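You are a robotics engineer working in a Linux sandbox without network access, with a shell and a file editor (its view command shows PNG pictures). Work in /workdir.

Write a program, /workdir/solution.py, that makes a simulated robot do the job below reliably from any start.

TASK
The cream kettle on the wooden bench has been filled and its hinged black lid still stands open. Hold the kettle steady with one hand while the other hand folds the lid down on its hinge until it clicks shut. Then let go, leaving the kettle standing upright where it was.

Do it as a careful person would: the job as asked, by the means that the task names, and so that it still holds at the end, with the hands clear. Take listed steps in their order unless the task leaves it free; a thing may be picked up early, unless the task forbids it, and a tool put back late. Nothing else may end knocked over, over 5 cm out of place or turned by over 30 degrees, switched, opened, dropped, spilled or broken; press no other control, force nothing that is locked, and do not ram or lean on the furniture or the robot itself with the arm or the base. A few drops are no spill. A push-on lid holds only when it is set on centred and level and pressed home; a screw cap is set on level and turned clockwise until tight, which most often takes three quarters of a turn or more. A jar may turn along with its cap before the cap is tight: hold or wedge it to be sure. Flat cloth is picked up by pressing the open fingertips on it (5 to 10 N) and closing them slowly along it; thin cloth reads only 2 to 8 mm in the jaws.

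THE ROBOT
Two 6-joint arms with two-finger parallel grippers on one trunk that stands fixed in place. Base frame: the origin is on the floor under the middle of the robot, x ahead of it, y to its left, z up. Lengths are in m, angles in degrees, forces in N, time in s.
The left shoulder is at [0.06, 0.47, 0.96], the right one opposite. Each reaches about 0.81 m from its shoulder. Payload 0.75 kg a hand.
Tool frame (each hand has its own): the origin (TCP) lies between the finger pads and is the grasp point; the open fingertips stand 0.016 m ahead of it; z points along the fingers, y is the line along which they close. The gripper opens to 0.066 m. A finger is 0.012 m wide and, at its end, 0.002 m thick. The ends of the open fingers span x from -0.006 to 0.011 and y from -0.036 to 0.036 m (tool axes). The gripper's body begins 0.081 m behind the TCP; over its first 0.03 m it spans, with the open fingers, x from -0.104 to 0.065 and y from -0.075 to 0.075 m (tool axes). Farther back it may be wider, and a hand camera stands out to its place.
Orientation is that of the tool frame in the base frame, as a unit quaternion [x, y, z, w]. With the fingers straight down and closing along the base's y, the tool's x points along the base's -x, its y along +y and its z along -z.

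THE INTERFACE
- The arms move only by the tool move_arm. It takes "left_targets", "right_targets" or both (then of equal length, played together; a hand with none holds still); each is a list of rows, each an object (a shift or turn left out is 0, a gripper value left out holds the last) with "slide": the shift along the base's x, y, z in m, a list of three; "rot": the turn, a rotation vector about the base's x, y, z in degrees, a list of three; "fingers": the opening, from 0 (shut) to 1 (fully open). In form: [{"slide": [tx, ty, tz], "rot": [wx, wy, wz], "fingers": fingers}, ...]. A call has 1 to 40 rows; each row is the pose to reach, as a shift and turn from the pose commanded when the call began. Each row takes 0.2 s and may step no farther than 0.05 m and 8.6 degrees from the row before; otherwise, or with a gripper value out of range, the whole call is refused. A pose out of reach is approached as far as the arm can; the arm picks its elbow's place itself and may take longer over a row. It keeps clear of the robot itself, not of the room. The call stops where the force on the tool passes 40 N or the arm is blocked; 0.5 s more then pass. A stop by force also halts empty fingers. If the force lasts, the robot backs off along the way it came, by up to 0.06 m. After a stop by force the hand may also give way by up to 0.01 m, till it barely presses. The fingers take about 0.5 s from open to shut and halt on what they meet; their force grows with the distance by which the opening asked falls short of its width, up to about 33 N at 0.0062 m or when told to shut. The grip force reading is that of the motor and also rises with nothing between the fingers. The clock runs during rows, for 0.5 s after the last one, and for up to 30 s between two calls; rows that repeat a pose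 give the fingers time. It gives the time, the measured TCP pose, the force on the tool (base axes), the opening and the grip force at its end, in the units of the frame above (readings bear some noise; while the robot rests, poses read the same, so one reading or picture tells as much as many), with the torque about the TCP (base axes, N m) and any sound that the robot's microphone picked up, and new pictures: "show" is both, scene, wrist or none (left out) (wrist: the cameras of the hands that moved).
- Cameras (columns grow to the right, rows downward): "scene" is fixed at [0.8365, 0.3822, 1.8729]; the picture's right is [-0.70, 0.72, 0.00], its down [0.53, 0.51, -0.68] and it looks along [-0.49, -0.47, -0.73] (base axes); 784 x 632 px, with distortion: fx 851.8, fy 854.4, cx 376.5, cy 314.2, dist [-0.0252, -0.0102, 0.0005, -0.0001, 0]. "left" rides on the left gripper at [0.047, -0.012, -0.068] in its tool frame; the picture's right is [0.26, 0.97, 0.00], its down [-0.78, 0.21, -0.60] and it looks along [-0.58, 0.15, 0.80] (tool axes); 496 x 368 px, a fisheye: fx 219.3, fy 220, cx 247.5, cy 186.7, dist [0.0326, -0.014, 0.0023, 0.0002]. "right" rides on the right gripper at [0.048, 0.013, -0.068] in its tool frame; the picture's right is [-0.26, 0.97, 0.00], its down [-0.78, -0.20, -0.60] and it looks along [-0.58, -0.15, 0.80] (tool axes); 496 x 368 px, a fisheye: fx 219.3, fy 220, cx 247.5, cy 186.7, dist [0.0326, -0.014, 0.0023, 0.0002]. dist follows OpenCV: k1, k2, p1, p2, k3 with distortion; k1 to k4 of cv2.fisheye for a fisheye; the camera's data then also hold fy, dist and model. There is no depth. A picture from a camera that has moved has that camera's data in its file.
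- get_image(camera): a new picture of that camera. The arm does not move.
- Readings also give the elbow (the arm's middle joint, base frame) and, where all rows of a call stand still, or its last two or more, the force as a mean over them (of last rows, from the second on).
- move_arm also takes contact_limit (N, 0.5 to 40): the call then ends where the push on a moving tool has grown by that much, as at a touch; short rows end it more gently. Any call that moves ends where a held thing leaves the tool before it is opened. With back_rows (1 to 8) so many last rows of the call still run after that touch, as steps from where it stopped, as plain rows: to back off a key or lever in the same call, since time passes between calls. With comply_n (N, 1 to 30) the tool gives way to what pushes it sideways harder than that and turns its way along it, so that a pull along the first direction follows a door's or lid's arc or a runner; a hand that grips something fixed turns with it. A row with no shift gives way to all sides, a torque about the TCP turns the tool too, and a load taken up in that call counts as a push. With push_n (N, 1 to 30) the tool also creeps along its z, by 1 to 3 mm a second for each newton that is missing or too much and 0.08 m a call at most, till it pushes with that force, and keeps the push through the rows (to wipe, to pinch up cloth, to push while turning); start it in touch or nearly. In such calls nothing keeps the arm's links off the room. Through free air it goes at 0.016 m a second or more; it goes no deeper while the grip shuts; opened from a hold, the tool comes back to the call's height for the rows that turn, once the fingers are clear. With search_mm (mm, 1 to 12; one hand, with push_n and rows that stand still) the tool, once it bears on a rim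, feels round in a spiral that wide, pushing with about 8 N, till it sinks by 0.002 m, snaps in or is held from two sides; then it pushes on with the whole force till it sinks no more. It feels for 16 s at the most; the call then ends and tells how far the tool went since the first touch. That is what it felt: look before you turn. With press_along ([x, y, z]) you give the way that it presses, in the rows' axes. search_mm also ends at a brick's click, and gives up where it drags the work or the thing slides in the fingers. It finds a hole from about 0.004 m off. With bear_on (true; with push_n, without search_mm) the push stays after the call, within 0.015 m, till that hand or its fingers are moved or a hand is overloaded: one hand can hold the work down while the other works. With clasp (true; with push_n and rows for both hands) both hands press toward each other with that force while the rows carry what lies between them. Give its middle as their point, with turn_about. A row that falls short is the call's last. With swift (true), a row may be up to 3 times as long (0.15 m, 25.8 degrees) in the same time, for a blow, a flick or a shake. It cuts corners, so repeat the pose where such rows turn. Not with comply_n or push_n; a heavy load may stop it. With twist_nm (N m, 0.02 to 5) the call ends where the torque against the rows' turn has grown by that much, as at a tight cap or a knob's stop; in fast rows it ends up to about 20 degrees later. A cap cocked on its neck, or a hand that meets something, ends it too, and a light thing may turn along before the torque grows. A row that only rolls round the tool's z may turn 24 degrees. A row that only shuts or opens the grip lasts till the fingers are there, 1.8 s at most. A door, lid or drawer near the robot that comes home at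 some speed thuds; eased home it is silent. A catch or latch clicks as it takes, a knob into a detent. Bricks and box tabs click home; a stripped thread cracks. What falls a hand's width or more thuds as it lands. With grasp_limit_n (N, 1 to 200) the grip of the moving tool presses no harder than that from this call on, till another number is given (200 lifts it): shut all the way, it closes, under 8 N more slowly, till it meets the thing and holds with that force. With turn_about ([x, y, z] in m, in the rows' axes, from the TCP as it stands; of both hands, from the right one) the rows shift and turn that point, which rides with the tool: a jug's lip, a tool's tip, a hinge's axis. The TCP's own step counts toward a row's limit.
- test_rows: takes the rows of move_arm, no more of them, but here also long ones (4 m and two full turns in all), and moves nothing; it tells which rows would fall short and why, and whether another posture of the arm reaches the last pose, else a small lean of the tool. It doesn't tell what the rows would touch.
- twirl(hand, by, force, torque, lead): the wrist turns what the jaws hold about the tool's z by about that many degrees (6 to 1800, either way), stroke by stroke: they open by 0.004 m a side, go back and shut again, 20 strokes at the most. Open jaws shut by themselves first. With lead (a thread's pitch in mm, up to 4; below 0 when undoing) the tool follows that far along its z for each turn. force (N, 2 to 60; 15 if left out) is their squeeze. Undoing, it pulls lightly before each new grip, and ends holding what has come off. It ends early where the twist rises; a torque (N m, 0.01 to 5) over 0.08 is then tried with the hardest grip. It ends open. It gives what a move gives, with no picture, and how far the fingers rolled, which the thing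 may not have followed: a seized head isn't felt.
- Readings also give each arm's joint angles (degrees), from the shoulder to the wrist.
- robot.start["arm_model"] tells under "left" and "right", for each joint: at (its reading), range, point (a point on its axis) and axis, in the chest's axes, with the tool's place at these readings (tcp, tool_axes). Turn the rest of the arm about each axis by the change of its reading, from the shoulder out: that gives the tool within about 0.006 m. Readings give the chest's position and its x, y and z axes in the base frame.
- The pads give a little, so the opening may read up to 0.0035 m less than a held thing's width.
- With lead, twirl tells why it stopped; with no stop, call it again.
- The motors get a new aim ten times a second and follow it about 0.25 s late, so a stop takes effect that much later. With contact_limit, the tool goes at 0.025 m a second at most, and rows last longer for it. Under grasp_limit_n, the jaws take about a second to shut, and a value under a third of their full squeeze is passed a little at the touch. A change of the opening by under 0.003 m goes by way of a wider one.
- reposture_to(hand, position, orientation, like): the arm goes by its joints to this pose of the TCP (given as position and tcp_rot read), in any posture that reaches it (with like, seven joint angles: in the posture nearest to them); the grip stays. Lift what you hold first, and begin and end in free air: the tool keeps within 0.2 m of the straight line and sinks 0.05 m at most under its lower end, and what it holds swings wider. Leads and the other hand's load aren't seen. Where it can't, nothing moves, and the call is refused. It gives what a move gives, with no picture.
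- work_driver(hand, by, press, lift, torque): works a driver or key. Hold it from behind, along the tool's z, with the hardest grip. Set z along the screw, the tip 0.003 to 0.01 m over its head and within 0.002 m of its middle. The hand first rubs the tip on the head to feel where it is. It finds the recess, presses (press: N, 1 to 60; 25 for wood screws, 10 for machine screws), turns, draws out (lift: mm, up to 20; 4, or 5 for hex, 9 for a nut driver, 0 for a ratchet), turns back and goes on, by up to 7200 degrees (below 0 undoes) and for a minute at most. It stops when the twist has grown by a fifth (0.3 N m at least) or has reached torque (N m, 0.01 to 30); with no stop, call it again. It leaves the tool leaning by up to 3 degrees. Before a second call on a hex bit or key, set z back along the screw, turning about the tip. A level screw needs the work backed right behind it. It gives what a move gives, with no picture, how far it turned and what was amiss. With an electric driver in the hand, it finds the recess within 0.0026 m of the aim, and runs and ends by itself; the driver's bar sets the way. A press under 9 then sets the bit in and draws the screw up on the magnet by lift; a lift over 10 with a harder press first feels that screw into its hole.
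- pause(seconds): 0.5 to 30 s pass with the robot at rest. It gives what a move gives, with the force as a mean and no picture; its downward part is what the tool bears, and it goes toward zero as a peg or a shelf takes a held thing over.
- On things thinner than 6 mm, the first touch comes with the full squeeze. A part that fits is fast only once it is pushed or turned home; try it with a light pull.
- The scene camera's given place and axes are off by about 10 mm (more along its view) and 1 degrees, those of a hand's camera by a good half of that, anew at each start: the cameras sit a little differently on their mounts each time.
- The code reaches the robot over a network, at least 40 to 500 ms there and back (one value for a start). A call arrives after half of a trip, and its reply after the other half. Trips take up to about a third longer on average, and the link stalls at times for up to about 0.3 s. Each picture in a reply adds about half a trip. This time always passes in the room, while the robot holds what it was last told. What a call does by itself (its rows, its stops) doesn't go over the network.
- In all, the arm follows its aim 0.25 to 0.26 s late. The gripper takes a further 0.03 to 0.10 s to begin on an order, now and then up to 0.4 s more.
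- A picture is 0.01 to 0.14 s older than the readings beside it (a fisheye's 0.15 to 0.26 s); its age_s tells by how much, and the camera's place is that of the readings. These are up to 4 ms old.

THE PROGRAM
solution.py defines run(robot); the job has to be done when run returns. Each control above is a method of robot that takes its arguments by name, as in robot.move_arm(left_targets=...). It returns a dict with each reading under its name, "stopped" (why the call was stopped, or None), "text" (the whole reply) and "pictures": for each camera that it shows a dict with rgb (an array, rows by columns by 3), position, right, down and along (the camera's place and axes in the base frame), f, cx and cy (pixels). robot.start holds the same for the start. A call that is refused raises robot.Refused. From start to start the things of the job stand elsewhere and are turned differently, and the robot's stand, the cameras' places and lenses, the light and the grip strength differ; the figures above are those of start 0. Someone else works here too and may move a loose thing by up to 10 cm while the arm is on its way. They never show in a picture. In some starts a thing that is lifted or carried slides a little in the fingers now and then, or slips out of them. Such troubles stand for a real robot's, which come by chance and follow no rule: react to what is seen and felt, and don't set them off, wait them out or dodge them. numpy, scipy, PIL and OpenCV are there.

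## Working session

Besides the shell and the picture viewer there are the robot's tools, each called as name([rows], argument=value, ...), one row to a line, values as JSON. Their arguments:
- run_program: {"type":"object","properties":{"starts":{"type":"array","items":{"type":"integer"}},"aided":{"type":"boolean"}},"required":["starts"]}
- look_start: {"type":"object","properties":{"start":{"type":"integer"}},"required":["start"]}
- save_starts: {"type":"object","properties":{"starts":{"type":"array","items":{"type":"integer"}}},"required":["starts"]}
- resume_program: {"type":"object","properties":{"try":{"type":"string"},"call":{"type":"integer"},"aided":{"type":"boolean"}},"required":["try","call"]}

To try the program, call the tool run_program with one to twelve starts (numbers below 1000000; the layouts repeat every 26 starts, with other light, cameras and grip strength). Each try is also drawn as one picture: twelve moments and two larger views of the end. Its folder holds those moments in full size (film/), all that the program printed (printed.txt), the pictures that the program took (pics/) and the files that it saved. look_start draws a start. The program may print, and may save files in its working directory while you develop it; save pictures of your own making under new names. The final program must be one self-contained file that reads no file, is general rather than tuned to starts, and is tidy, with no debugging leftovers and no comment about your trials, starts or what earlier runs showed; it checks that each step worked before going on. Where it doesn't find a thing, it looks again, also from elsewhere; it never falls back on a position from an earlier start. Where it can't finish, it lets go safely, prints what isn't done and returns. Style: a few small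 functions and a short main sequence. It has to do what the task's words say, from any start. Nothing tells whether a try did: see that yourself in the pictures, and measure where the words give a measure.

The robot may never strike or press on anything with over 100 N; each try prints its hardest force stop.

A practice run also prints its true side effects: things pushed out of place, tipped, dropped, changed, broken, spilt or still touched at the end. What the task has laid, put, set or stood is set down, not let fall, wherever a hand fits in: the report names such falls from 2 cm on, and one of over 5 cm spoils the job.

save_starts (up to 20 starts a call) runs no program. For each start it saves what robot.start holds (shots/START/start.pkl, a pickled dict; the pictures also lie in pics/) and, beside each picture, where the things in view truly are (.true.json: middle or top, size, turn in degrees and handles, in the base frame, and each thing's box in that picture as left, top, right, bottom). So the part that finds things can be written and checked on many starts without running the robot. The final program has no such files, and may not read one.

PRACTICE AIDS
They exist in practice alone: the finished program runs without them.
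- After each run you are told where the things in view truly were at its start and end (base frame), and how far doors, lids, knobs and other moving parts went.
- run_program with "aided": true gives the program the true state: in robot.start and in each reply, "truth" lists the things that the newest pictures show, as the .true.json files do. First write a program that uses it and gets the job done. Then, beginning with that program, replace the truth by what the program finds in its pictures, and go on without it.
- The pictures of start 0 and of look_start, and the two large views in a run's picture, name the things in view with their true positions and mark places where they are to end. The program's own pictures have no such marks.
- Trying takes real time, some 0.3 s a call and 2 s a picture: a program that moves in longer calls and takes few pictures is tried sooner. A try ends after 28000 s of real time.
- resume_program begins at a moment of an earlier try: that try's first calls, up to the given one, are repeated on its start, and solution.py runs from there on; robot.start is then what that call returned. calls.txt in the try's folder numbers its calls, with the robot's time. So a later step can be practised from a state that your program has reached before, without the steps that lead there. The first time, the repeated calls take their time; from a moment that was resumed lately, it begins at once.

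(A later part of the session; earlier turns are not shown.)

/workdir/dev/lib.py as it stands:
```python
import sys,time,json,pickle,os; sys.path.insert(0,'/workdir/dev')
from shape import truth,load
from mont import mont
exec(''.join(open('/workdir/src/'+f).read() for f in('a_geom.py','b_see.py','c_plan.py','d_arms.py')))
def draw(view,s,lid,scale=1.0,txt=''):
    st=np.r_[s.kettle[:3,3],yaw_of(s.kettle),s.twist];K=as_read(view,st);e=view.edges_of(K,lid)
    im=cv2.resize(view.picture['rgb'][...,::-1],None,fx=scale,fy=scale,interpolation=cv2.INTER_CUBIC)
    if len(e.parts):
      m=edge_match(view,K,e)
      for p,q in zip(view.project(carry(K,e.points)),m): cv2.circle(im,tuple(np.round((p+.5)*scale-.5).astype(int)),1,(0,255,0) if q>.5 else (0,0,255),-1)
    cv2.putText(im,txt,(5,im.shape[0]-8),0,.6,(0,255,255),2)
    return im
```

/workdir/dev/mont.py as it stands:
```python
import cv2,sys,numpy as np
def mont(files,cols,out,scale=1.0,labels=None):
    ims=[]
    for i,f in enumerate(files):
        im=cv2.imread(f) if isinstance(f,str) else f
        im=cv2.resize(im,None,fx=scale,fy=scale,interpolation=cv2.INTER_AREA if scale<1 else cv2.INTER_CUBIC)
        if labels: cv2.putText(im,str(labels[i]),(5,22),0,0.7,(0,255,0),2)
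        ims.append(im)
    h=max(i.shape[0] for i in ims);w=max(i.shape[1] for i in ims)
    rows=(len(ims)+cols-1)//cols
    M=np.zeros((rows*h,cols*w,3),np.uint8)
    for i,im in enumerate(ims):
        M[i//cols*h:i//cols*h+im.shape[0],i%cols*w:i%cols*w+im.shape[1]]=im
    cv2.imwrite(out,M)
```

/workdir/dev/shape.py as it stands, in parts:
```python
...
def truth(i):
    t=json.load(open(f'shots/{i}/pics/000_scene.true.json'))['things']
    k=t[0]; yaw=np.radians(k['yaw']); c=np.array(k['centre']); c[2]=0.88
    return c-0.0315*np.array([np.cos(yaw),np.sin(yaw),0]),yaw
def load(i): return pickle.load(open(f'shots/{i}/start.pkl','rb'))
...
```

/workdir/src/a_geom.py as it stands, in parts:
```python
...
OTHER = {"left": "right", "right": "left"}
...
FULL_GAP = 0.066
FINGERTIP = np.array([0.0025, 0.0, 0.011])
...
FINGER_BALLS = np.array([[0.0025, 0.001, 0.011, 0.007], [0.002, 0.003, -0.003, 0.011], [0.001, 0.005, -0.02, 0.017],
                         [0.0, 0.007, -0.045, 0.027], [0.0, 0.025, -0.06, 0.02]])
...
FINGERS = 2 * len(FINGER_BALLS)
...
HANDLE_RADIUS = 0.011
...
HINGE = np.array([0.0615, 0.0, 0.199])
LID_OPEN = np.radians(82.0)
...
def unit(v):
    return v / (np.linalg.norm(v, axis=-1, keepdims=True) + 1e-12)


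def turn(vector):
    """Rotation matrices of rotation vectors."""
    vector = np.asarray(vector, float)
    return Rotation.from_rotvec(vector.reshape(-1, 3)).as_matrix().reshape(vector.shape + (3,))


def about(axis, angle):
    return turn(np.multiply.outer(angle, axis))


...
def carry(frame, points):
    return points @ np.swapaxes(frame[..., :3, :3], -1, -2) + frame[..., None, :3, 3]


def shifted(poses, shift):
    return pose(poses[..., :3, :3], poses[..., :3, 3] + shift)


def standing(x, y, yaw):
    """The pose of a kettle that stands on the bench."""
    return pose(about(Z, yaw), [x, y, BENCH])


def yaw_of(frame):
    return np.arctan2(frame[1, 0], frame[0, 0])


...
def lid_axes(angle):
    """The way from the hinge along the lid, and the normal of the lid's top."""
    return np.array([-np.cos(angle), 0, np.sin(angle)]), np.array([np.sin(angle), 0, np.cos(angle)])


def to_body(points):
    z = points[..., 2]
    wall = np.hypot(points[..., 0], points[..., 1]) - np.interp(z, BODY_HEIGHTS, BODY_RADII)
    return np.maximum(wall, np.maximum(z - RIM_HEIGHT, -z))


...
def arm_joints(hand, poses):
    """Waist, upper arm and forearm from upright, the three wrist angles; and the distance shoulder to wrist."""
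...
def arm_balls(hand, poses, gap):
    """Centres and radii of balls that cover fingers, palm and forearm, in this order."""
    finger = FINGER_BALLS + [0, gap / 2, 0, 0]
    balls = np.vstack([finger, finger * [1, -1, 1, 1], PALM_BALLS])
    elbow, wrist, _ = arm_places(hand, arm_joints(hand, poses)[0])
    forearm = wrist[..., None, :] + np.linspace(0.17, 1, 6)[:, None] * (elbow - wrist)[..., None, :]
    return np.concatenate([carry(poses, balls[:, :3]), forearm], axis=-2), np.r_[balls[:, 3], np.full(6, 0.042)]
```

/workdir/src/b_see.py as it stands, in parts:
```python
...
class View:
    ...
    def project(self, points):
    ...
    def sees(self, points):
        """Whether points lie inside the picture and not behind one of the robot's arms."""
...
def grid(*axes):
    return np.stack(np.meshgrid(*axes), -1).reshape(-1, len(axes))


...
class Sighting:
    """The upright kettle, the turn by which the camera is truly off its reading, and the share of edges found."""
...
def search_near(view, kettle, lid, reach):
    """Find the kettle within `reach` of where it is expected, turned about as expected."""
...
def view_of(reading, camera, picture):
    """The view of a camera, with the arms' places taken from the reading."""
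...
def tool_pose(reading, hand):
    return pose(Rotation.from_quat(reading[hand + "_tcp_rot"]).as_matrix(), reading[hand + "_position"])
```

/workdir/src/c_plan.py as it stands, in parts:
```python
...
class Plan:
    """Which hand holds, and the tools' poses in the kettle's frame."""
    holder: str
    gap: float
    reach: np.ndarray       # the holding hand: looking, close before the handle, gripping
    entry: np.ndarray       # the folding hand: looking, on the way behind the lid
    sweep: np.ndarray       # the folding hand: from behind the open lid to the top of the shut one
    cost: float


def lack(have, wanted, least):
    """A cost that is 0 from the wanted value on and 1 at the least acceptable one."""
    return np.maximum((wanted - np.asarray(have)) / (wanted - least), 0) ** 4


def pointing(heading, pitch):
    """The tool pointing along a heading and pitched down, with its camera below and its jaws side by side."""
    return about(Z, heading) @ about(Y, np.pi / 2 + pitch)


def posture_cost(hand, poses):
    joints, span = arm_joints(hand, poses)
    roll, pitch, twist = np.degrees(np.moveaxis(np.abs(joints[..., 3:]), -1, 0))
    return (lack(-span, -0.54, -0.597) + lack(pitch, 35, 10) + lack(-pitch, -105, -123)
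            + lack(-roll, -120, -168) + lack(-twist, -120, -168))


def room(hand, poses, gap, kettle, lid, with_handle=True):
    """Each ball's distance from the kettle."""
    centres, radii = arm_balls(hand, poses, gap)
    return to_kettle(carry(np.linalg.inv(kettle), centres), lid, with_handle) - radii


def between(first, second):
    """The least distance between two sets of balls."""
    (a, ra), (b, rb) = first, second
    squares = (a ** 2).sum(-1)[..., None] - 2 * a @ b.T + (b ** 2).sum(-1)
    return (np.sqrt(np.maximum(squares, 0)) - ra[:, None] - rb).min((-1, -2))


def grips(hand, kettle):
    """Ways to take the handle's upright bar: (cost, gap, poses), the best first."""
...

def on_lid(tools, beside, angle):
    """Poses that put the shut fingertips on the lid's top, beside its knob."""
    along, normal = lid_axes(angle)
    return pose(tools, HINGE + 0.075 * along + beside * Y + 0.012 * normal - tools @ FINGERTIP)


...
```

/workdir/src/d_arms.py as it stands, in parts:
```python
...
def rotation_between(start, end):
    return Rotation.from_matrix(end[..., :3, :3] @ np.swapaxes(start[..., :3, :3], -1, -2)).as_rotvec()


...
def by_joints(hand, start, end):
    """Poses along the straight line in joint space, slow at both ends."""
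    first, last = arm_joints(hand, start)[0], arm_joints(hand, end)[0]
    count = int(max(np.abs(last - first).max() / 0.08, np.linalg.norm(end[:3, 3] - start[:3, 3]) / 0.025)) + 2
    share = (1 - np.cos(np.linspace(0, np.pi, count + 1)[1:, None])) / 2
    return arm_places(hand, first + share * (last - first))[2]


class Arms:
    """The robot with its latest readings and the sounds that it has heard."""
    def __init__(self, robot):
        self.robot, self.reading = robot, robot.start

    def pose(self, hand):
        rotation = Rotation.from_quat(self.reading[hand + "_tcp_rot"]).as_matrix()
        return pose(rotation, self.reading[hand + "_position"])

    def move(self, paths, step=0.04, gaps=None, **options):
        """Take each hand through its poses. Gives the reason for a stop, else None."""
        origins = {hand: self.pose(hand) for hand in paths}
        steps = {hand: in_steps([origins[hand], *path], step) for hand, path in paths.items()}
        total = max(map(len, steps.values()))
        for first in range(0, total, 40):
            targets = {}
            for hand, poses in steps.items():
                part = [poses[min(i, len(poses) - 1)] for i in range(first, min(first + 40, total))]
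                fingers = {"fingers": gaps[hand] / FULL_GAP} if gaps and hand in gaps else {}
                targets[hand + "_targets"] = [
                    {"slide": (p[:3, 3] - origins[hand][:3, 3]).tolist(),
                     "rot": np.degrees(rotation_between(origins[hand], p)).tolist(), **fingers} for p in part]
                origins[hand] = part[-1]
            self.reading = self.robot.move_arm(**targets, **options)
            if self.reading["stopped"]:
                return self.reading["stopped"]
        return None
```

```bash
cd /workdir; cat >> dev/lib.py <<'E'
def pic(path):
    p=json.load(open(path+'.json'));p={k:np.array(v) if isinstance(v,list) else v for k,v in p.items()}
    p['rgb']=cv2.imread(path+'.png')[...,::-1].copy();return p
MOUNT={'left':pose(np.array([[.2571,.9664,0],[-.781,.2062,-.5894],[-.58,.1535,.80]]).T,[.047,-.012,-.068])}
E
cat > dev/thand.py <<'E'
from lib import *
st=load(0)
def mount(h):
    c=st['pictures'][h];return np.linalg.inv(tool_pose(st,h))@pose(np.array([c['right'],c['down'],c['along']]).T,c['position'])
o,yaw=truth(0);K0=standing(o[0],o[1],yaw);y1=np.radians(-170);K1=standing(.465-.0315*np.cos(y1),-.021-.0315*np.sin(y1),y1)
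ims=[]
for n,h,gap,K in[('001','left',.066,K0),('002','left',.066,K0),('003','left',.066,K0),('004','left',.023,K1),('001','right',0,K0),('005','right',0,K1)]:
    p=pic(f'runs/003_start0/pics/{n}_{h}')
    T=pose(np.array([p['right'],p['down'],p['along']]).T,p['position'])@np.linalg.inv(mount(h))
    r=dict(st);r[h+'_position']=T[:3,3];r[h+'_tcp_rot']=Rotation.from_matrix(T[:3,:3]).as_quat();r[h+'_finger_gap']=gap
    t=time.time();v=view_of(r,h,p);s=search_near(v,shifted(K,np.array([.015,-.02,.01])),LID_OPEN,.04)
    print(n,h,np.round((s.kettle-K)[:3,3]*1000,1),np.degrees(yaw_of(s.kettle)-yaw_of(K)).round(1),np.degrees(s.twist).round(1),round(s.score,2),s.count,round(time.time()-t,1))
    im=draw(v,s,LID_OPEN,1.25)
    U,V=np.meshgrid(np.arange(-1.3,1.3,.06),np.arange(-1,1,.06));a=np.hypot(U,V).ravel()+1e-9
    d=np.stack([U.ravel()*np.sin(a)/a,V.ravel()*np.sin(a)/a,np.cos(a)],1)@v.axes*.5+v.eye
    for q in v.project(d)[~v.sees(d)]: cv2.circle(im,tuple(np.round(q*1.25).astype(int)),1,(255,255,0),-1)
    ims.append(im)
mont(ims,3,'dev/m1.png')
E
OMP_NUM_THREADS=1 python3 dev/thand.py
```

```text
001 left [  5.3  14.7 -11.2] 0.3 [-0.3 -3.7 -2.3] 0.71 206 0.9
002 left [ 16.   18.  -15.2] 0.5 [ 0.3 -3.3 -2.9] 0.67 179 0.7
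003 left [ 11.9  19.3 -13.6] 0.6 [ 0.6 -3.4 -3.1] 0.6 138 0.6
004 left [  9.4  19.2 -10.1] 0.5 [ 0.8 -3.3 -2.6] 0.71 71 0.6
001 right [ 0.1 -3.2  2.6] -0.1 [ 1.   4.4 -0.2] 0.84 196 0.9
005 right [3.4 0.4 0.7] 0.0 [ 0.9  3.6 -0.4] 0.77 90 0.6
```

View /workdir/dev/m1.png

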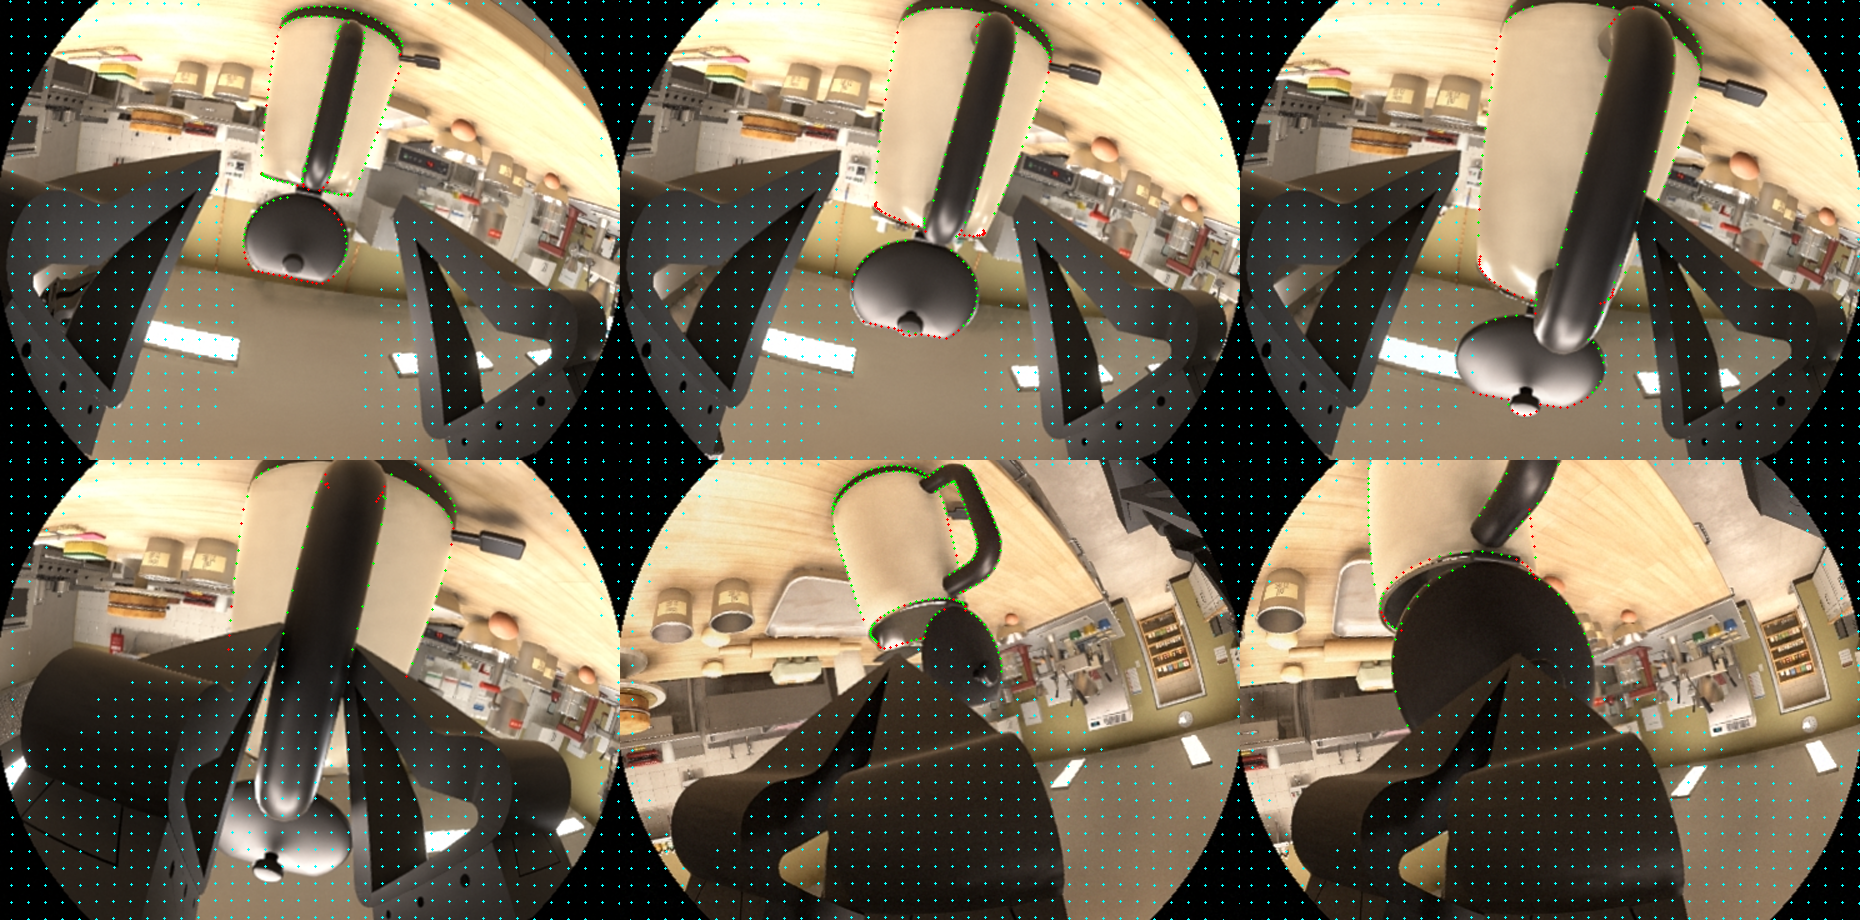

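```bash
cd /workdir; cp src/c_plan.py dev/c_plan_push.py; python3 - <<'E'
s=open('src/c_plan.py').read()
a=s.index('def on_lid')
new='''def astride(direction, angle):
    """The tool, pointing in a direction, with the lid's side edge between its fingers."""
    along, normal = lid_axes(angle)
    side = -np.sign(direction[1])
    upward = unit(normal - (normal @ direction) * direction)
    tool = np.stack([np.cross(-side * upward, direction) * -1, side * upward, direction], axis=1)
    upper_tip = 0.016 * direction + 0.016 * upward
    return pose(tool, HINGE + 0.072 * along + (side * 0.027 - upper_tip[1]) * Y)


def fold_gap(direction, angle):
    """The opening that leaves the lid a little play between the fingers."""
    slant = abs(direction @ lid_axes(angle)[1])
    return (0.022 + 0.03 * slant) / np.sqrt(1 - slant ** 2)


def lid_fold(direction):
    """Poses (looking, close before the lid, then along the lid's arc, then drawn out) and the gap for the arc."""
    gap = max(fold_gap(direction, LID_OPEN), fold_gap(direction, 0.3))
    lows = np.radians(np.arange(12, 40, 2))
    finger = FINGER_BALLS + [0, gap / 2, 0, 0]
    balls = np.vstack([finger, finger * [1, -1, 1, 1]])[[0, 1, 2, 5, 6, 7]]
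    free = (to_body(carry(np.array([astride(direction, low) for low in lows]), balls[:, :3])) - balls[:, 3]).min(-1)
    low = lows[np.argmax(np.minimum(free, 0.0))]
    arc = np.array([astride(direction, angle) for angle in np.linspace(LID_OPEN, low, 8)])
    level = unit(direction * [1, 1, 0])
    look = pose(pointing(np.arctan2(level[1], level[0]), 0.6), [0.03, 0, 0.29] - 0.2 * level)
    return np.array([look, shifted(arc[0], -0.07 * direction), *arc, shifted(arc[-1], -0.06 * direction)]), gap, low


def folds(hand, kettle):
    """Ways to fold the lid down: (cost, gap, poses), the best first."""
    options = []
    for heading in np.radians(np.add.outer([-90, 90], np.arange(-42, 43, 6)).ravel()):
        for pitch in np.radians([-5, 5, 15, 25]):
            direction = pointing(heading, pitch)[:, 2]
            if posture_cost(hand, kettle @ astride(direction, LID_OPEN)) > 10:
                continue
            way, gap, low = lid_fold(direction)
            poses = kettle @ way
            cost = (posture_cost(hand, poses).max() + lack(-gap, -0.02, -0.055)
                    + lack(room(hand, poses[2:], gap, kettle, None)[:, FINGERS:].min(), 0.03, 0.004)
                    + lack(room(hand, poses[1:3], FULL_GAP, kettle, LID_OPEN)[:, FINGERS:].min(), 0.025, 0.002))
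            options.append((cost, gap, way))
    return sorted(options, key=lambda option: option[0])[:30]


def make_plan(kettle):
    """The cheapest pair of a grip for one hand and a fold for the other that keep clear of each other."""
    best = None
    for holder, folder in OTHER.items():
        holds = grips(holder, kettle)
        for fold_cost, fold_gap, fold in folds(folder, kettle):
            folding = arm_balls(folder, kettle @ fold, FULL_GAP)
            for grip_cost, gap, reach in holds:
                if best and fold_cost + grip_cost >= best.cost:
                    break
                apart = between(folding, arm_balls(holder, kettle @ reach[-1], HANDLE_RADIUS * 2)).min()
                cost = fold_cost + grip_cost + lack(apart, 0.06, 0.012)
                if not best or cost < best.cost:
                    best = Plan(holder, gap, reach, fold_gap, fold, cost)
    return best
'''
s=s[:a]+new
s=s.replace('''    entry: np.ndarray       # the folding hand: looking, on the way behind the lid
    sweep: np.ndarray       # the folding hand: from behind the open lid to the top of the shut one
''','''    fold_gap: float
    fold: np.ndarray        # the folding hand: looking, close before the lid, along the lid's arc, drawn out
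''')
s=s.replace("np.cross(-side * upward, direction) * -1","np.cross(side * upward, direction)")
open('src/c_plan.py','w').write(s)
E
cat > dev/tplan.py <<'E'
from lib import *
def desc(K):
    t=time.time();p=make_plan(K)
    if p is None: return 'NONE'
    f=OTHER[p.holder]
    z=p.reach[-1][:3,2];zf=(K@p.fold[2])[:3,2]
    jh,sh=arm_joints(p.holder,K@p.reach);jf,sf=arm_joints(f,K@p.fold)
    ap=between(arm_balls(f,K@p.fold,.066),arm_balls(p.holder,K@p.reach[-1],.022)).min()
    return (f"{p.holder:5s} c={p.cost:.2f} aside={np.degrees(np.arctan2(-z[1],-z[0])):4.0f} pit={np.degrees(np.arcsin(-z[2])):.0f} span={sh.max():.3f} q5={np.degrees(jh[:,4]).min():.0f} q4={np.degrees(abs(jh[:,3])).max():.0f} clr={room(p.holder,K@p.reach[-1],p.gap,K,LID_OPEN,False).min():.3f} | "
      f"head={np.degrees(np.arctan2(zf[1],zf[0])):4.0f} pit={np.degrees(np.arcsin(-zf[2])):.0f} xz={p.fold[2][2,0]:.1f} hook={p.fold[2][:3,2]@lid_axes(LID_OPEN)[1]:5.2f} gap={p.fold_gap:.3f} low={np.degrees(np.arcsin((p.fold[-2][2,3]-HINGE[2])/.072)):.0f} span={sf.max():.3f} q5={np.degrees(jf[:,4]).min():.0f} q4={np.degrees(abs(jf[:,3])).max():.0f} q6={np.degrees(abs(jf[:,5])).max():.0f} clr={room(f,K@p.fold[2:],p.fold_gap,K,None)[:,FINGERS:].min():.3f} apart={ap:.3f} t={time.time()-t:.1f}")
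if __name__=='__main__':
  for i in range(26):
    o,yaw=truth(i);print(f'{i:2d} {np.degrees(yaw):5.0f}',desc(standing(o[0],o[1],yaw)))
E
OMP_NUM_THREADS=1 python3 dev/tplan.py
```

```text
 0  -176 right c=0.01 aside=  -0 pit=25 span=0.475 q5=62 q4=73 clr=0.040 | head= -86 pit=5 xz=-1.0 hook=-0.01 gap=0.025 low=20 span=0.514 q5=52 q4=93 q6=95 clr=0.043 apart=0.069 t=0.6
 1   -89 right c=0.10 aside=  -0 pit=25 span=0.534 q5=64 q4=69 clr=0.040 | head= -29 pit=25 xz=-0.8 hook= 0.39 gap=0.037 low=18 span=0.566 q5=27 q4=52 q6=133 clr=0.039 apart=0.071 t=0.6
 2    78 left  c=0.47 aside=  -0 pit=25 span=0.455 q5=67 q4=73 clr=0.040 | head=  24 pit=25 xz=-0.8 hook= 0.47 gap=0.041 low=20 span=0.536 q5=49 q4=66 q6=156 clr=0.035 apart=0.072 t=0.6
 3    20 left  c=0.38 aside=  70 pit=25 span=0.556 q5=62 q4=68 clr=0.015 | head=  74 pit=25 xz=-0.8 hook= 0.47 gap=0.041 low=20 span=0.555 q5=37 q4=61 q6=146 clr=0.035 apart=0.079 t=0.5
 4   146 left  c=0.02 aside=  10 pit=25 span=0.335 q5=30 q4=102 clr=0.034 | head=  74 pit=15 xz=-0.9 hook= 0.26 gap=0.031 low=20 span=0.530 q5=29 q4=81 q6=61 clr=0.040 apart=0.065 t=0.5
 5  -110 right c=0.07 aside=  -0 pit=25 span=0.375 q5=32 q4=96 clr=0.040 | head= -32 pit=25 xz=-0.9 hook= 0.13 gap=0.035 low=18 span=0.515 q5=29 q4=60 q6=140 clr=0.047 apart=0.068 t=0.7
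 6   140 left  c=0.02 aside=  10 pit=25 span=0.445 q5=32 q4=86 clr=0.034 | head=  68 pit=15 xz=-0.9 hook= 0.26 gap=0.031 low=20 span=0.427 q5=32 q4=90 q6=74 clr=0.040 apart=0.065 t=0.6
 7  -114 right c=0.07 aside=  10 pit=25 span=0.507 q5=34 q4=76 clr=0.034 | head= -54 pit=25 xz=-0.8 hook= 0.39 gap=0.037 low=18 span=0.477 q5=27 q4=61 q6=50 clr=0.039 apart=0.074 t=0.5
 8   -90 right c=0.14 aside=  -0 pit=25 span=0.507 q5=54 q4=73 clr=0.040 | head= -30 pit=25 xz=-0.8 hook= 0.39 gap=0.037 low=18 span=0.493 q5=24 q4=59 q6=141 clr=0.039 apart=0.071 t=0.6
 9    59 left  c=0.85 aside=  10 pit=25 span=0.534 q5=75 q4=68 clr=0.034 | head=   5 pit=25 xz=-0.8 hook= 0.47 gap=0.041 low=20 span=0.560 q5=71 q4=66 q6=164 clr=0.035 apart=0.068 t=0.6
10  -168 right c=0.01 aside=  -0 pit=25 span=0.305 q5=55 q4=84 clr=0.040 | head= -84 pit=-5 xz=-1.0 hook= 0.12 gap=0.026 low=24 span=0.521 q5=35 q4=123 q6=121 clr=0.037 apart=0.069 t=0.7
11   125 left  c=0.09 aside= -20 pit=25 span=0.359 q5=39 q4=92 clr=0.028 | head=  35 pit=25 xz=-0.9 hook=-0.06 gap=0.037 low=18 span=0.528 q5=26 q4=54 q6=132 clr=0.045 apart=0.072 t=0.7
12   -98 right c=0.07 aside=  -0 pit=25 span=0.395 q5=53 q4=81 clr=0.040 | head= -38 pit=25 xz=-0.8 hook= 0.39 gap=0.037 low=18 span=0.559 q5=27 q4=53 q6=135 clr=0.039 apart=0.071 t=0.6
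13    69 left  c=0.43 aside=  10 pit=25 span=0.539 q5=71 q4=68 clr=0.034 | head=  15 pit=25 xz=-0.8 hook= 0.47 gap=0.041 low=20 span=0.553 q5=50 q4=65 q6=155 clr=0.035 apart=0.068 t=0.6
14   160 left  c=0.01 aside=  -0 pit=25 span=0.327 q5=38 q4=96 clr=0.040 | head=  76 pit=-5 xz=-1.0 hook= 0.12 gap=0.026 low=24 span=0.513 q5=33 q4=126 q6=124 clr=0.037 apart=0.069 t=0.7
15   -85 right c=0.41 aside=  -0 pit=25 span=0.391 q5=57 q4=79 clr=0.040 | head= -31 pit=25 xz=-0.8 hook= 0.47 gap=0.041 low=20 span=0.515 q5=43 q4=67 q6=155 clr=0.035 apart=0.072 t=0.7
16    85 left  c=0.26 aside=  -0 pit=25 span=0.462 q5=59 q4=75 clr=0.040 | head=  31 pit=25 xz=-0.8 hook= 0.47 gap=0.041 low=20 span=0.504 q5=32 q4=64 q6=148 clr=0.035 apart=0.072 t=0.6
17  -124 right c=0.08 aside=  20 pit=25 span=0.323 q5=40 q4=94 clr=0.028 | head= -40 pit=25 xz=-0.9 hook= 0.03 gap=0.036 low=18 span=0.527 q5=25 q4=53 q6=131 clr=0.046 apart=0.073 t=0.6
18   153 left  c=0.01 aside=  10 pit=25 span=0.429 q5=40 q4=85 clr=0.034 | head=  69 pit=-5 xz=-1.0 hook= 0.12 gap=0.026 low=24 span=0.478 q5=38 q4=125 q6=124 clr=0.037 apart=0.065 t=0.4
19   166 left  c=0.01 aside=  -0 pit=25 span=0.517 q5=61 q4=71 clr=0.040 | head=  76 pit=5 xz=-1.0 hook=-0.01 gap=0.025 low=20 span=0.416 q5=48 q4=103 q6=103 clr=0.043 apart=0.069 t=0.5
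20   175 left  c=0.01 aside=  -0 pit=25 span=0.490 q5=62 q4=73 clr=0.040 | head=  85 pit=5 xz=-1.0 hook=-0.01 gap=0.025 low=20 span=0.504 q5=53 q4=94 q6=96 clr=0.043 apart=0.069 t=0.4
21    58 left  c=0.74 aside=  30 pit=25 span=0.544 q5=57 q4=69 clr=0.022 | head=   4 pit=25 xz=-0.8 hook= 0.47 gap=0.041 low=20 span=0.544 q5=62 q4=67 q6=162 clr=0.035 apart=0.058 t=0.4
22   -75 right c=0.20 aside= -20 pit=25 span=0.547 q5=57 q4=69 clr=0.028 | head= -21 pit=25 xz=-0.8 hook= 0.47 gap=0.041 low=20 span=0.563 q5=36 q4=59 q6=144 clr=0.035 apart=0.064 t=0.4
23   161 left  c=0.01 aside=  -0 pit=25 span=0.423 q5=46 q4=83 clr=0.040 | head=  77 pit=5 xz=-1.0 hook= 0.09 gap=0.025 low=20 span=0.458 q5=40 q4=104 q6=100 clr=0.043 apart=0.069 t=0.5
24     6 right c=0.73 aside= -80 pit=15 span=0.579 q5=83 q4=76 clr=0.011 | head= -72 pit=25 xz=-0.9 hook= 0.13 gap=0.035 low=18 span=0.566 q5=26 q4=47 q6=125 clr=0.047 apart=0.092 t=0.5
25   138 left  c=0.03 aside=  20 pit=25 span=0.364 q5=36 q4=94 clr=0.028 | head=  72 pit=25 xz=-0.9 hook= 0.31 gap=0.033 low=18 span=0.516 q5=35 q4=59 q6=55 clr=0.042 apart=0.061 t=0.4
```

```bash
cd /workdir; python3 - <<'E'
s=open('src/c_plan.py').read()
a=s.index('def make_plan')
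s=s[:a]+'''def press(hand, kettle, drawn_out, holding):
    """Poses for the shut fingers to press on the shut lid beside its knob: on the way, above it, touching it."""
    direction = drawn_out[:3, 2]
    headings, pitches, rolls = np.radians(grid(np.arange(-45, 46, 15), [15, 25, 35, 45, 55], [-40, 0, 40])).T
    tools = pointing(np.arctan2(direction[1], direction[0]) + headings, pitches) @ about(Z, rolls)
    spot = HINGE + [-0.07, -0.028 * np.sign(direction[1]), 0.012]
    touching = pose(tools, spot - tools @ FINGERTIP)
    above = shifted(touching, 0.03 * Z)
    poses = kettle @ np.array([above, touching])
    cost = (posture_cost(hand, poses).max(0) + lack(room(hand, poses[1], 0, kettle, 0.0)[:, FINGERS:].min(-1), 0.03, 0.002)
            + lack(between(arm_balls(hand, poses, 0), holding).min(0), 0.05, 0.01) + 0.6 * (pitches - 0.8) ** 2
            + 0.1 * (rotation_between(drawn_out, touching) ** 2).sum(-1))
    best = cost.argmin()
    return np.array([pose(tools[best], drawn_out[:3, 3] + 0.03 * Z), above[best], touching[best]])


'''+s[a:]
open('src/c_plan.py','w').write(s)
s=open('src/d_arms.py').read()
s=s.replace('''        self.robot, self.reading = robot, robot.start
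''','''        self.robot, self.reading, self.clicked = robot, robot.start, False
''').replace('''        rotation = Rotation.from_quat(self.reading[hand + "_tcp_rot"]).as_matrix()
        return pose(rotation, self.reading[hand + "_position"])
''','''        return tool_pose(self.reading, hand)

    def view(self, camera):
        return view_of(self.reading, camera, self.robot.get_image(camera=camera)["pictures"][camera])
''').replace('''            if self.reading["stopped"]:''','''            self.clicked |= "click" in str(self.reading.get("heard"))
            if self.reading["stopped"]:''')
open('src/d_arms.py','w').write(s)
E
cat > src/e_task.py <<'E'


# ---------------------------------------------------------------- the job

def aimed(sighting, poses):
    """Poses in the kettle's frame as the hand that made the sighting has to read them."""
    poses = sighting.kettle @ poses
    return pose(turn(-sighting.twist) @ poses[..., :3, :3], poses[..., :3, 3])


def run(robot):
    arms = Arms(robot)
    seen = search_bench(view_of(robot.start, "scene", robot.start["pictures"]["scene"]), LID_OPEN)
    plan = make_plan(seen.kettle)
    h, f = plan.holder, OTHER[plan.holder]
    home = {s: arms.pose(s) for s in OTHER}
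    arms.move({h: by_joints(h, home[h], seen.kettle @ plan.reach[0]), f: by_joints(f, home[f], seen.kettle @ plan.fold[0])},
              gaps={h: plan.gap})
    seen = search_bench(arms.view("scene"), LID_OPEN)
    sh = search_near(arms.view(h), seen.kettle, LID_OPEN, 0.045)
    arms.move({h: [aimed(sh, plan.reach[1])]}, 0.02)
    sh = search_near(arms.view(h), sh.kettle, LID_OPEN, 0.02)
    arms.move({h: [aimed(sh, plan.reach[2])]}, 0.012)
    sh = search_near(arms.view(h), sh.kettle, LID_OPEN, 0.02)
    arms.move({h: [arms.pose(h)]}, gaps={h: 0})
    sf = search_near(arms.view(f), seen.kettle, LID_OPEN, 0.045)
    arms.move({f: [aimed(sf, plan.fold[1])]}, 0.02)
    sf = search_near(arms.view(f), sf.kettle, LID_OPEN, 0.02)
    arms.move({f: [aimed(sf, plan.fold[2])]}, 0.012)
    search_near(arms.view(f), sf.kettle, LID_OPEN, 0.02)
    arms.move({f: [arms.pose(f)]}, gaps={f: plan.fold_gap}, show="both")
    arms.move({f: aimed(sf, plan.fold[3:6])}, 0.008, show="both")
    arms.move({f: aimed(sf, plan.fold[6:9])}, 0.008, show="both")
    arms.move({f: aimed(sf, plan.fold[9:10])}, 0.008, show="both")
    arms.move({f: aimed(sf, plan.fold[10:])}, 0.008, show="both")
    way = press(f, seen.kettle, plan.fold[-1], arm_balls(h, seen.kettle @ plan.reach[-1], 0.022))
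    arms.move({f: aimed(sf, way[:2])}, 0.015, gaps={f: 0})
    arms.move({f: [shifted(aimed(sf, way[2]), -0.008 * Z)]}, 0.006, show="both")
    arms.move({f: aimed(sf, np.array([way[1], plan.fold[0]]))}, 0.02, show="both")
    arms.move({h: [arms.pose(h)]}, gaps={h: plan.gap})
    arms.move({h: [aimed(sh, plan.reach[0])]}, 0.02, show="both")
E
cat > dev/footer.py <<'E'


# ======== development logger
import pickle as _pk, sys as _sys
_G={'truth':None,'views':[]}
def _tk():
    if not _G['truth']: return None
    k=_G['truth'];yaw=np.radians(k['yaw'])
    return standing(k['centre'][0]-.0315*np.cos(yaw),k['centre'][1]-.0315*np.sin(yaw),yaw)
def _note(r):
    out=''
    for t in r.get('truth') or []:
        if t['name']=='kettle': _G['truth']=t;out+=f" K{t['centre'][:2]} {t['yaw']} tilt{t['tilt']}"
        if t['name']=='kettle lid': out+=f" lid {t['now']}"
    return out
_move=Arms.move
def _lmove(self,paths,*a,**k):
    out=_move(self,paths,*a,**k);r=self.reading
    s=f"t={r['clock']:5.1f} L{_sys._getframe(1).f_lineno}:{_sys._getframe(1).f_code.co_name}"
    for h,p in paths.items():
        s+=f" {h[0]} e={np.round((self.pose(h)-p[-1])[:3,3]*1000).astype(int)} r={np.degrees(np.linalg.norm(rotation_between(p[-1],self.pose(h)))):.1f} F={np.round(r[h+'_wrist_force']).astype(int)} g={r[h+'_finger_gap']}"
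    print(s+(f" STOP {r['stopped']}" if r['stopped'] else '')+(f" HEARD {r['heard']}" if r.get('heard') else '')+_note(r))
    return out
Arms.move=_lmove
_view_of=view_of
def view_of(reading,camera,picture):
    v=_view_of(reading,camera,picture);v.camera=camera;v.n=len(_G['views'])
    _G['views'].append(dict(reading={k:x for k,x in reading.items() if k not in('pictures','text','truth')},camera=camera,picture=picture,calls=[]))
    return v
def _wrap(fn):
    def w(view,*a,**k):
        s=fn(view,*a,**k);K=_tk()
        _G['views'][view.n]['calls'].append((fn.__name__,[x.__dict__ if isinstance(x,Sighting) else x for x in a],k,s.__dict__,K))
        ref=f"err={np.round((s.kettle-K)[:3,3]*1000).astype(int)} dyaw={(np.degrees(yaw_of(s.kettle)-yaw_of(K))+180)%360-180:.1f}" if K is not None else f"at={np.round(s.kettle[:3,3],3)} yaw={np.degrees(yaw_of(s.kettle)):.1f}"
        print(f"      v{view.n} {view.camera} {fn.__name__} {ref} tw={np.degrees(s.twist).round(1)} sc={s.score:.2f} n={s.count}")
        return s
    return w
search_bench=_wrap(search_bench);search_near=_wrap(search_near)
class _Proxy:
    def __init__(s,r): s._r=r
    def __getattr__(s,k): return getattr(s._r,k)
    def get_image(s,**k):
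        r=s._r.get_image(**k);n=_note(r)
        if n!=_G.get('last'): print('      truth',n)
        _G['last']=n
        return r
_run=run
def run(robot):
    print('start',_note(robot.start))
    try: _run(_Proxy(robot))
    finally: _pk.dump(_G['views'],open('views.pkl','wb'))
E
cat > build.sh <<'E'
cd /workdir
cat src/a_geom.py src/b_see.py src/c_plan.py src/d_arms.py src/e_task.py > solution.py
if [ "$1" = dev ]; then cat dev/footer.py >> solution.py; fi
python3 -m py_compile solution.py
E
sh build.sh dev
```

```text
(no output)
```

run_program(starts=[0,9], aided=true)

```text
start 0: the program ran to its end; ended at 52 s after 23 calls; force stops 0; side effects: none; picture: runs/006_start0/film.png
truly, at the start (base frame, m): kettle middle [0.466, -0.013, 0.978], turned -176.0 degrees; kettle lid middle [0.444, -0.015, 1.136], turned to 81.8 degrees (shut 0.0, open 82.0)
truly, at the end (base frame, m): kettle middle [0.466, -0.016, 0.978], turned -174.0 degrees; kettle lid middle [0.493, -0.013, 1.079], turned to -0.0 degrees (shut 0.0, open 82.0); kettle switch middle [0.432, 0.078, 0.902], turned to 0.0 degrees (shut 0.0, open 14.0); egg middle [0.645, 0.3, 0.901], turned 110.0 degrees; prep bowl middle [0.75, 0.37, 0.91], turned 90.0 degrees; quarter sheet pan middle [0.77, 0.07, 0.896], turned 90.0 degrees; bakers bench drawer middle [0.525, 0.18, 0.738], slid to 0.0 (shut 0.0, open 0.352)
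truly, parts that move: kettle lid turns from 0 (shut) to 82 (open) degrees: 81.8 at the start, -0 to 81.8 on the way, -0 at the end; kettle switch turns from 0 (shut) to 14 (open) degrees: 0 at the start, 0 to 0 on the way, 0 at the end; bakers bench drawer slides from 0 (shut) to 352 (open) mm: 0 at the start, 0 to 0 on the way, 0 at the end
start  K[0.466, -0.013] -176.0 tilt0 lid 81.8
      v0 scene search_bench err=[-28  -7 -16] dyaw=0.9 tw=[-0.2  0.5  0. ] sc=0.85 n=201
t=  9.6 L644:run r e=[ 0 -1  0] r=0.6 F=[1 1 5] g=0.066 l e=[-1  2 -5] r=1.1 F=[-13   7  -6] g=0.066 K[0.466, -0.013] -176.0 tilt0 lid 81.8
      truth  K[0.466, -0.013] -176.0 tilt0 lid 81.8
      v1 scene search_bench err=[-28  -8 -16] dyaw=0.8 tw=[-0.2  0.5  0. ] sc=0.86 n=201
      v2 right search_near err=[-10   5   7] dyaw=1.1 tw=[ 1.5  1.1 -1.2] sc=0.72 n=188
t= 16.3 L648:run r e=[-3 -1 -5] r=0.4 F=[ -4 -15  -2] g=0.066 K[0.466, -0.013] -176.0 tilt0 lid 81.8
      v3 right search_near err=[-9  3  2] dyaw=1.4 tw=[ 1.5  2.4 -1.2] sc=0.64 n=188
t= 19.1 L650:run r e=[ 0 -1 -1] r=0.6 F=[ -6 -14   0] g=0.066 K[0.466, -0.013] -176.0 tilt0 lid 81.8
      v4 right search_near err=[-9  2  5] dyaw=1.7 tw=[ 1.6  1.6 -1. ] sc=0.67 n=123
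t= 21.6 L652:run r e=[-1  3  1] r=0.6 F=[ -6 -12   0] g=0.0221 K[0.465, -0.016] -174.0 tilt0 lid 81.8
      truth  K[0.465, -0.016] -174.0 tilt0 lid 81.8
      v5 left search_near err=[-3  6  7] dyaw=-1.4 tw=[ 4.8 -1.5  0.1] sc=0.72 n=223
t= 25.2 L654:run l e=[ 1 -1  4] r=1.0 F=[ 4 -2  5] g=0.066 K[0.465, -0.016] -174.0 tilt0 lid 81.8
      v6 left search_near err=[12 13 23] dyaw=-1.5 tw=[ 1.2 -1.3 -0.4] sc=0.45 n=121
t= 28.1 L656:run l e=[-2  1 -7] r=0.9 F=[-15  11  -4] g=0.066 K[0.465, -0.016] -174.0 tilt0 lid 81.8
      v7 left search_near err=[11  9 18] dyaw=-1.7 tw=[ 3.8 -0.1  0.9] sc=0.53 n=104
t= 30.4 L658:run l e=[ 0 -1  0] r=0.2 F=[-14  10  -3] g=0.0242 K[0.465, -0.016] -174.0 tilt0 lid 81.8
t= 32.5 L659:run l e=[ 0 -1 -1] r=0.4 F=[-17   9  -3] g=0.0242 K[0.465, -0.016] -174.0 tilt0 lid 54.1
t= 34.6 L660:run l e=[-1  0  0] r=0.4 F=[-13   6  -1] g=0.0242 K[0.465, -0.016] -174.0 tilt0 lid 31.3
t= 36.0 L661:run l e=[ 0  0 -2] r=0.5 F=[-17   8  -1] g=0.0242 K[0.465, -0.016] -174.0 tilt0 lid 22.0
t= 38.5 L662:run l e=[  6  -4 -10] r=1.7 F=[19 -8 -1] g=0.0242 HEARD click K[0.465, -0.016] -174.0 tilt0 lid -0.0
t= 41.7 L664:run l e=[-4  6 12] r=2.3 F=[-23  15 -14] g=0.0 K[0.466, -0.016] -174.0 tilt0 lid -0.0
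t= 44.2 L665:run l e=[ 3 -3 -6] r=0.5 F=[ 21 -12  11] g=0.0 K[0.466, -0.016] -174.0 tilt0 lid -0.0
t= 47.5 L666:run l e=[ 4 -2 -3] r=2.0 F=[16 -6  6] g=0.0 K[0.466, -0.016] -174.0 tilt0 lid -0.0
t= 49.2 L667:run r e=[ 2 -1  0] r=0.3 F=[-3 -3  2] g=0.066 K[0.466, -0.016] -174.0 tilt0 lid -0.0
t= 51.5 L668:run r e=[ 4  6 -9] r=1.0 F=[ 3 15  1] g=0.066 K[0.466, -0.016] -174.0 tilt0 lid -0.0

start 9: the program ran to its end; ended at 49 s after 23 calls; force stops 0; side effects: none; picture: runs/006_start9/film.png
truly, at the start (base frame, m): kettle middle [0.388, -0.018, 0.978], turned 59.0 degrees; kettle lid middle [0.399, 0.001, 1.136], turned to 81.8 degrees (shut 0.0, open 82.0); pastry brush middle [0.62, -0.565, 0.885], turned 90.0 degrees; egg middle [0.62, 0.64, 0.901], turned 110.0 degrees
truly, at the end (base frame, m): kettle middle [0.387, -0.017, 0.978], turned 60.0 degrees; kettle lid middle [0.372, -0.041, 1.079], turned to -0.0 degrees (shut 0.0, open 82.0); egg middle [0.595, 0.25, 0.901], turned 110.0 degrees; kettle switch middle [0.482, -0.045, 0.902], turned to 0.0 degrees (shut 0.0, open 14.0); prep bowl middle [0.7, 0.32, 0.91], turned 90.0 degrees; bakers bench drawer middle [0.475, 0.13, 0.738], slid to 0.0 (shut 0.0, open 0.352); quarter sheet pan middle [0.72, 0.02, 0.896], turned 90.0 degrees; sugar measure middle [0.72, 0.5, 0.923], turned -90.0 degrees
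truly, parts that move: kettle lid turns from 0 (shut) to 82 (open) degrees: 81.8 at the start, -0 to 82 on the way, -0 at the end; kettle switch turns from 0 (shut) to 14 (open) degrees: 0 at the start, 0 to 0 on the way, 0 at the end; bakers bench drawer slides from 0 (shut) to 352 (open) mm: 0 at the start, 0 to 0 on the way, 0 at the end
start  K[0.388, -0.018] 59.0 tilt0 lid 81.8
      v0 scene search_bench err=[-1 11 -4] dyaw=0.0 tw=[-0.6  0.6  0. ] sc=0.84 n=219
t= 11.1 L644:run l e=[-2  1 -4] r=1.4 F=[-14   5   0] g=0.066 r e=[ 1  0 -2] r=1.0 F=[ 0 -7  0] g=0.066 K[0.388, -0.018] 59.0 tilt0 lid 81.8
      truth  K[0.388, -0.018] 59.0 tilt0 lid 81.8
      v1 scene search_bench err=[-1 11 -3] dyaw=0.0 tw=[-0.6  0.6  0. ] sc=0.84 n=219
      v2 left search_near err=[ 5 11 -7] dyaw=0.8 tw=[-1.7 -2.9 -3.1] sc=0.70 n=198
t= 16.9 L648:run l e=[ 2  1 -3] r=0.3 F=[ 9 -2  2] g=0.066 K[0.388, -0.018] 59.0 tilt0 lid 81.8
      v3 left search_near err=[ 6 12 -5] dyaw=1.5 tw=[-2.2 -3.3 -2.8] sc=0.74 n=141
t= 19.5 L650:run l e=[-1  0  6] r=1.0 F=[-3  4  3] g=0.066 K[0.388, -0.018] 59.0 tilt0 lid 81.8
      v4 left search_near err=[ 5 11 -5] dyaw=2.0 tw=[-1.9 -2.7 -2.1] sc=0.67 n=94
t= 21.8 L652:run l e=[ 1  0 -1] r=0.2 F=[-5  3  3] g=0.0228 K[0.387, -0.017] 60.0 tilt0 lid 81.9
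      truth  K[0.387, -0.017] 60.0 tilt0 lid 81.9
      v5 right search_near err=[-7 12  8] dyaw=-0.7 tw=[-2.3  4.5 -1.1] sc=0.81 n=164
t= 25.0 L654:run r e=[-6 -2 -5] r=0.5 F=[ -4 -21  -8] g=0.066 K[0.387, -0.017] 60.0 tilt0 lid 81.8
      truth  K[0.387, -0.017] 60.0 tilt0 lid 81.8
      v6 right search_near err=[-8 15 13] dyaw=-0.4 tw=[-2.   4.9 -1.3] sc=0.87 n=139
t= 28.0 L656:run r e=[3 0 2] r=0.6 F=[ -6 -23  -9] g=0.066 K[0.387, -0.017] 60.0 tilt0 lid 81.8
      v7 right search_near err=[-8 15 14] dyaw=-0.1 tw=[-1.4  3.3 -1. ] sc=0.68 n=103
t= 29.9 L658:run r e=[ 2  0 -1] r=0.2 F=[ -6 -19  -5] g=0.0418 K[0.387, -0.016] 60.0 tilt1 lid 82.0
t= 31.9 L659:run r e=[  2   7 -15] r=1.7 F=[ 5 22  3] g=0.041 K[0.387, -0.017] 60.0 tilt0 lid 46.4
t= 34.0 L660:run r e=[ 1 -1  2] r=0.8 F=[ 4 20  4] g=0.041 K[0.387, -0.017] 60.0 tilt0 lid 23.7
t= 35.0 L661:run r e=[-1 -2  1] r=0.5 F=[ 4 20  2] g=0.041 K[0.387, -0.017] 60.0 tilt0 lid 14.4
t= 37.3 L662:run r e=[ 0  1 -1] r=0.5 F=[ 1  7 -4] g=0.041 HEARD click K[0.387, -0.017] 60.0 tilt0 lid -0.0
t= 40.1 L664:run r e=[-3 -5 21] r=2.6 F=[0 5 7] g=0.0 K[0.387, -0.017] 60.0 tilt0 lid -0.0
t= 42.7 L665:run r e=[1 2 4] r=0.3 F=[-2  4 13] g=0.0 K[0.387, -0.017] 60.0 tilt0 lid -0.0
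t= 45.3 L666:run r e=[  2   4 -19] r=2.0 F=[ 2  2 -6] g=0.0 K[0.387, -0.017] 60.0 tilt0 lid -0.0
t= 46.8 L667:run l e=[0 0 0] r=0.4 F=[-9  5  0] g=0.0658 K[0.387, -0.017] 60.0 tilt0 lid -0.0
t= 49.0 L668:run l e=[  1  -3 -18] r=2.4 F=[ 0 -1 -7] g=0.0658 K[0.387, -0.017] 60.0 tilt0 lid -0.0
```

```bash
cd /workdir; cat > dev/show.py <<'E'
# show.py run [view numbers]: the fits drawn on the program's pictures
from lib import *
V=pickle.load(open(f'runs/{sys.argv[1]}/views.pkl','rb'))
L=[int(a) for a in sys.argv[2:]] or [i for i,v in enumerate(V) if v['camera']!='scene']
ims=[]
for i in L:
    v=V[i];view=view_of(v['reading'],v['camera'],v['picture']);sc=1.2 if v['camera']!='scene' else .75
    if not v['calls']: ims.append(cv2.resize(v['picture']['rgb'][...,::-1],None,fx=sc,fy=sc));continue
    name,a,k,s,K=max(v['calls'],key=lambda c:c[3]['score']);lid=[x for x in a if isinstance(x,float)][0]
    ims.append(draw(view,Sighting(**s),lid,sc,f"v{i} {v['camera']} {s['score']:.2f}"))
mont(ims,3,'dev/m1.png')
E
python3 dev/show.py 006_start0; ls runs/006_start0/pics | grep png | tr '\n' ' '
```

```text
000_left.png 000_right.png 000_scene.png 003_scene.png 004_right.png 007_right.png 009_right.png 012_left.png 014_left.png 017_left.png 018_left.png 018_scene.png 019_left.png 019_scene.png 020_left.png 020_scene.png 021_left.png 021_scene.png 022_left.png 022_scene.png 024_left.png 024_scene.png 025_left.png 025_scene.png 027_right.png 027_scene.png 
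```

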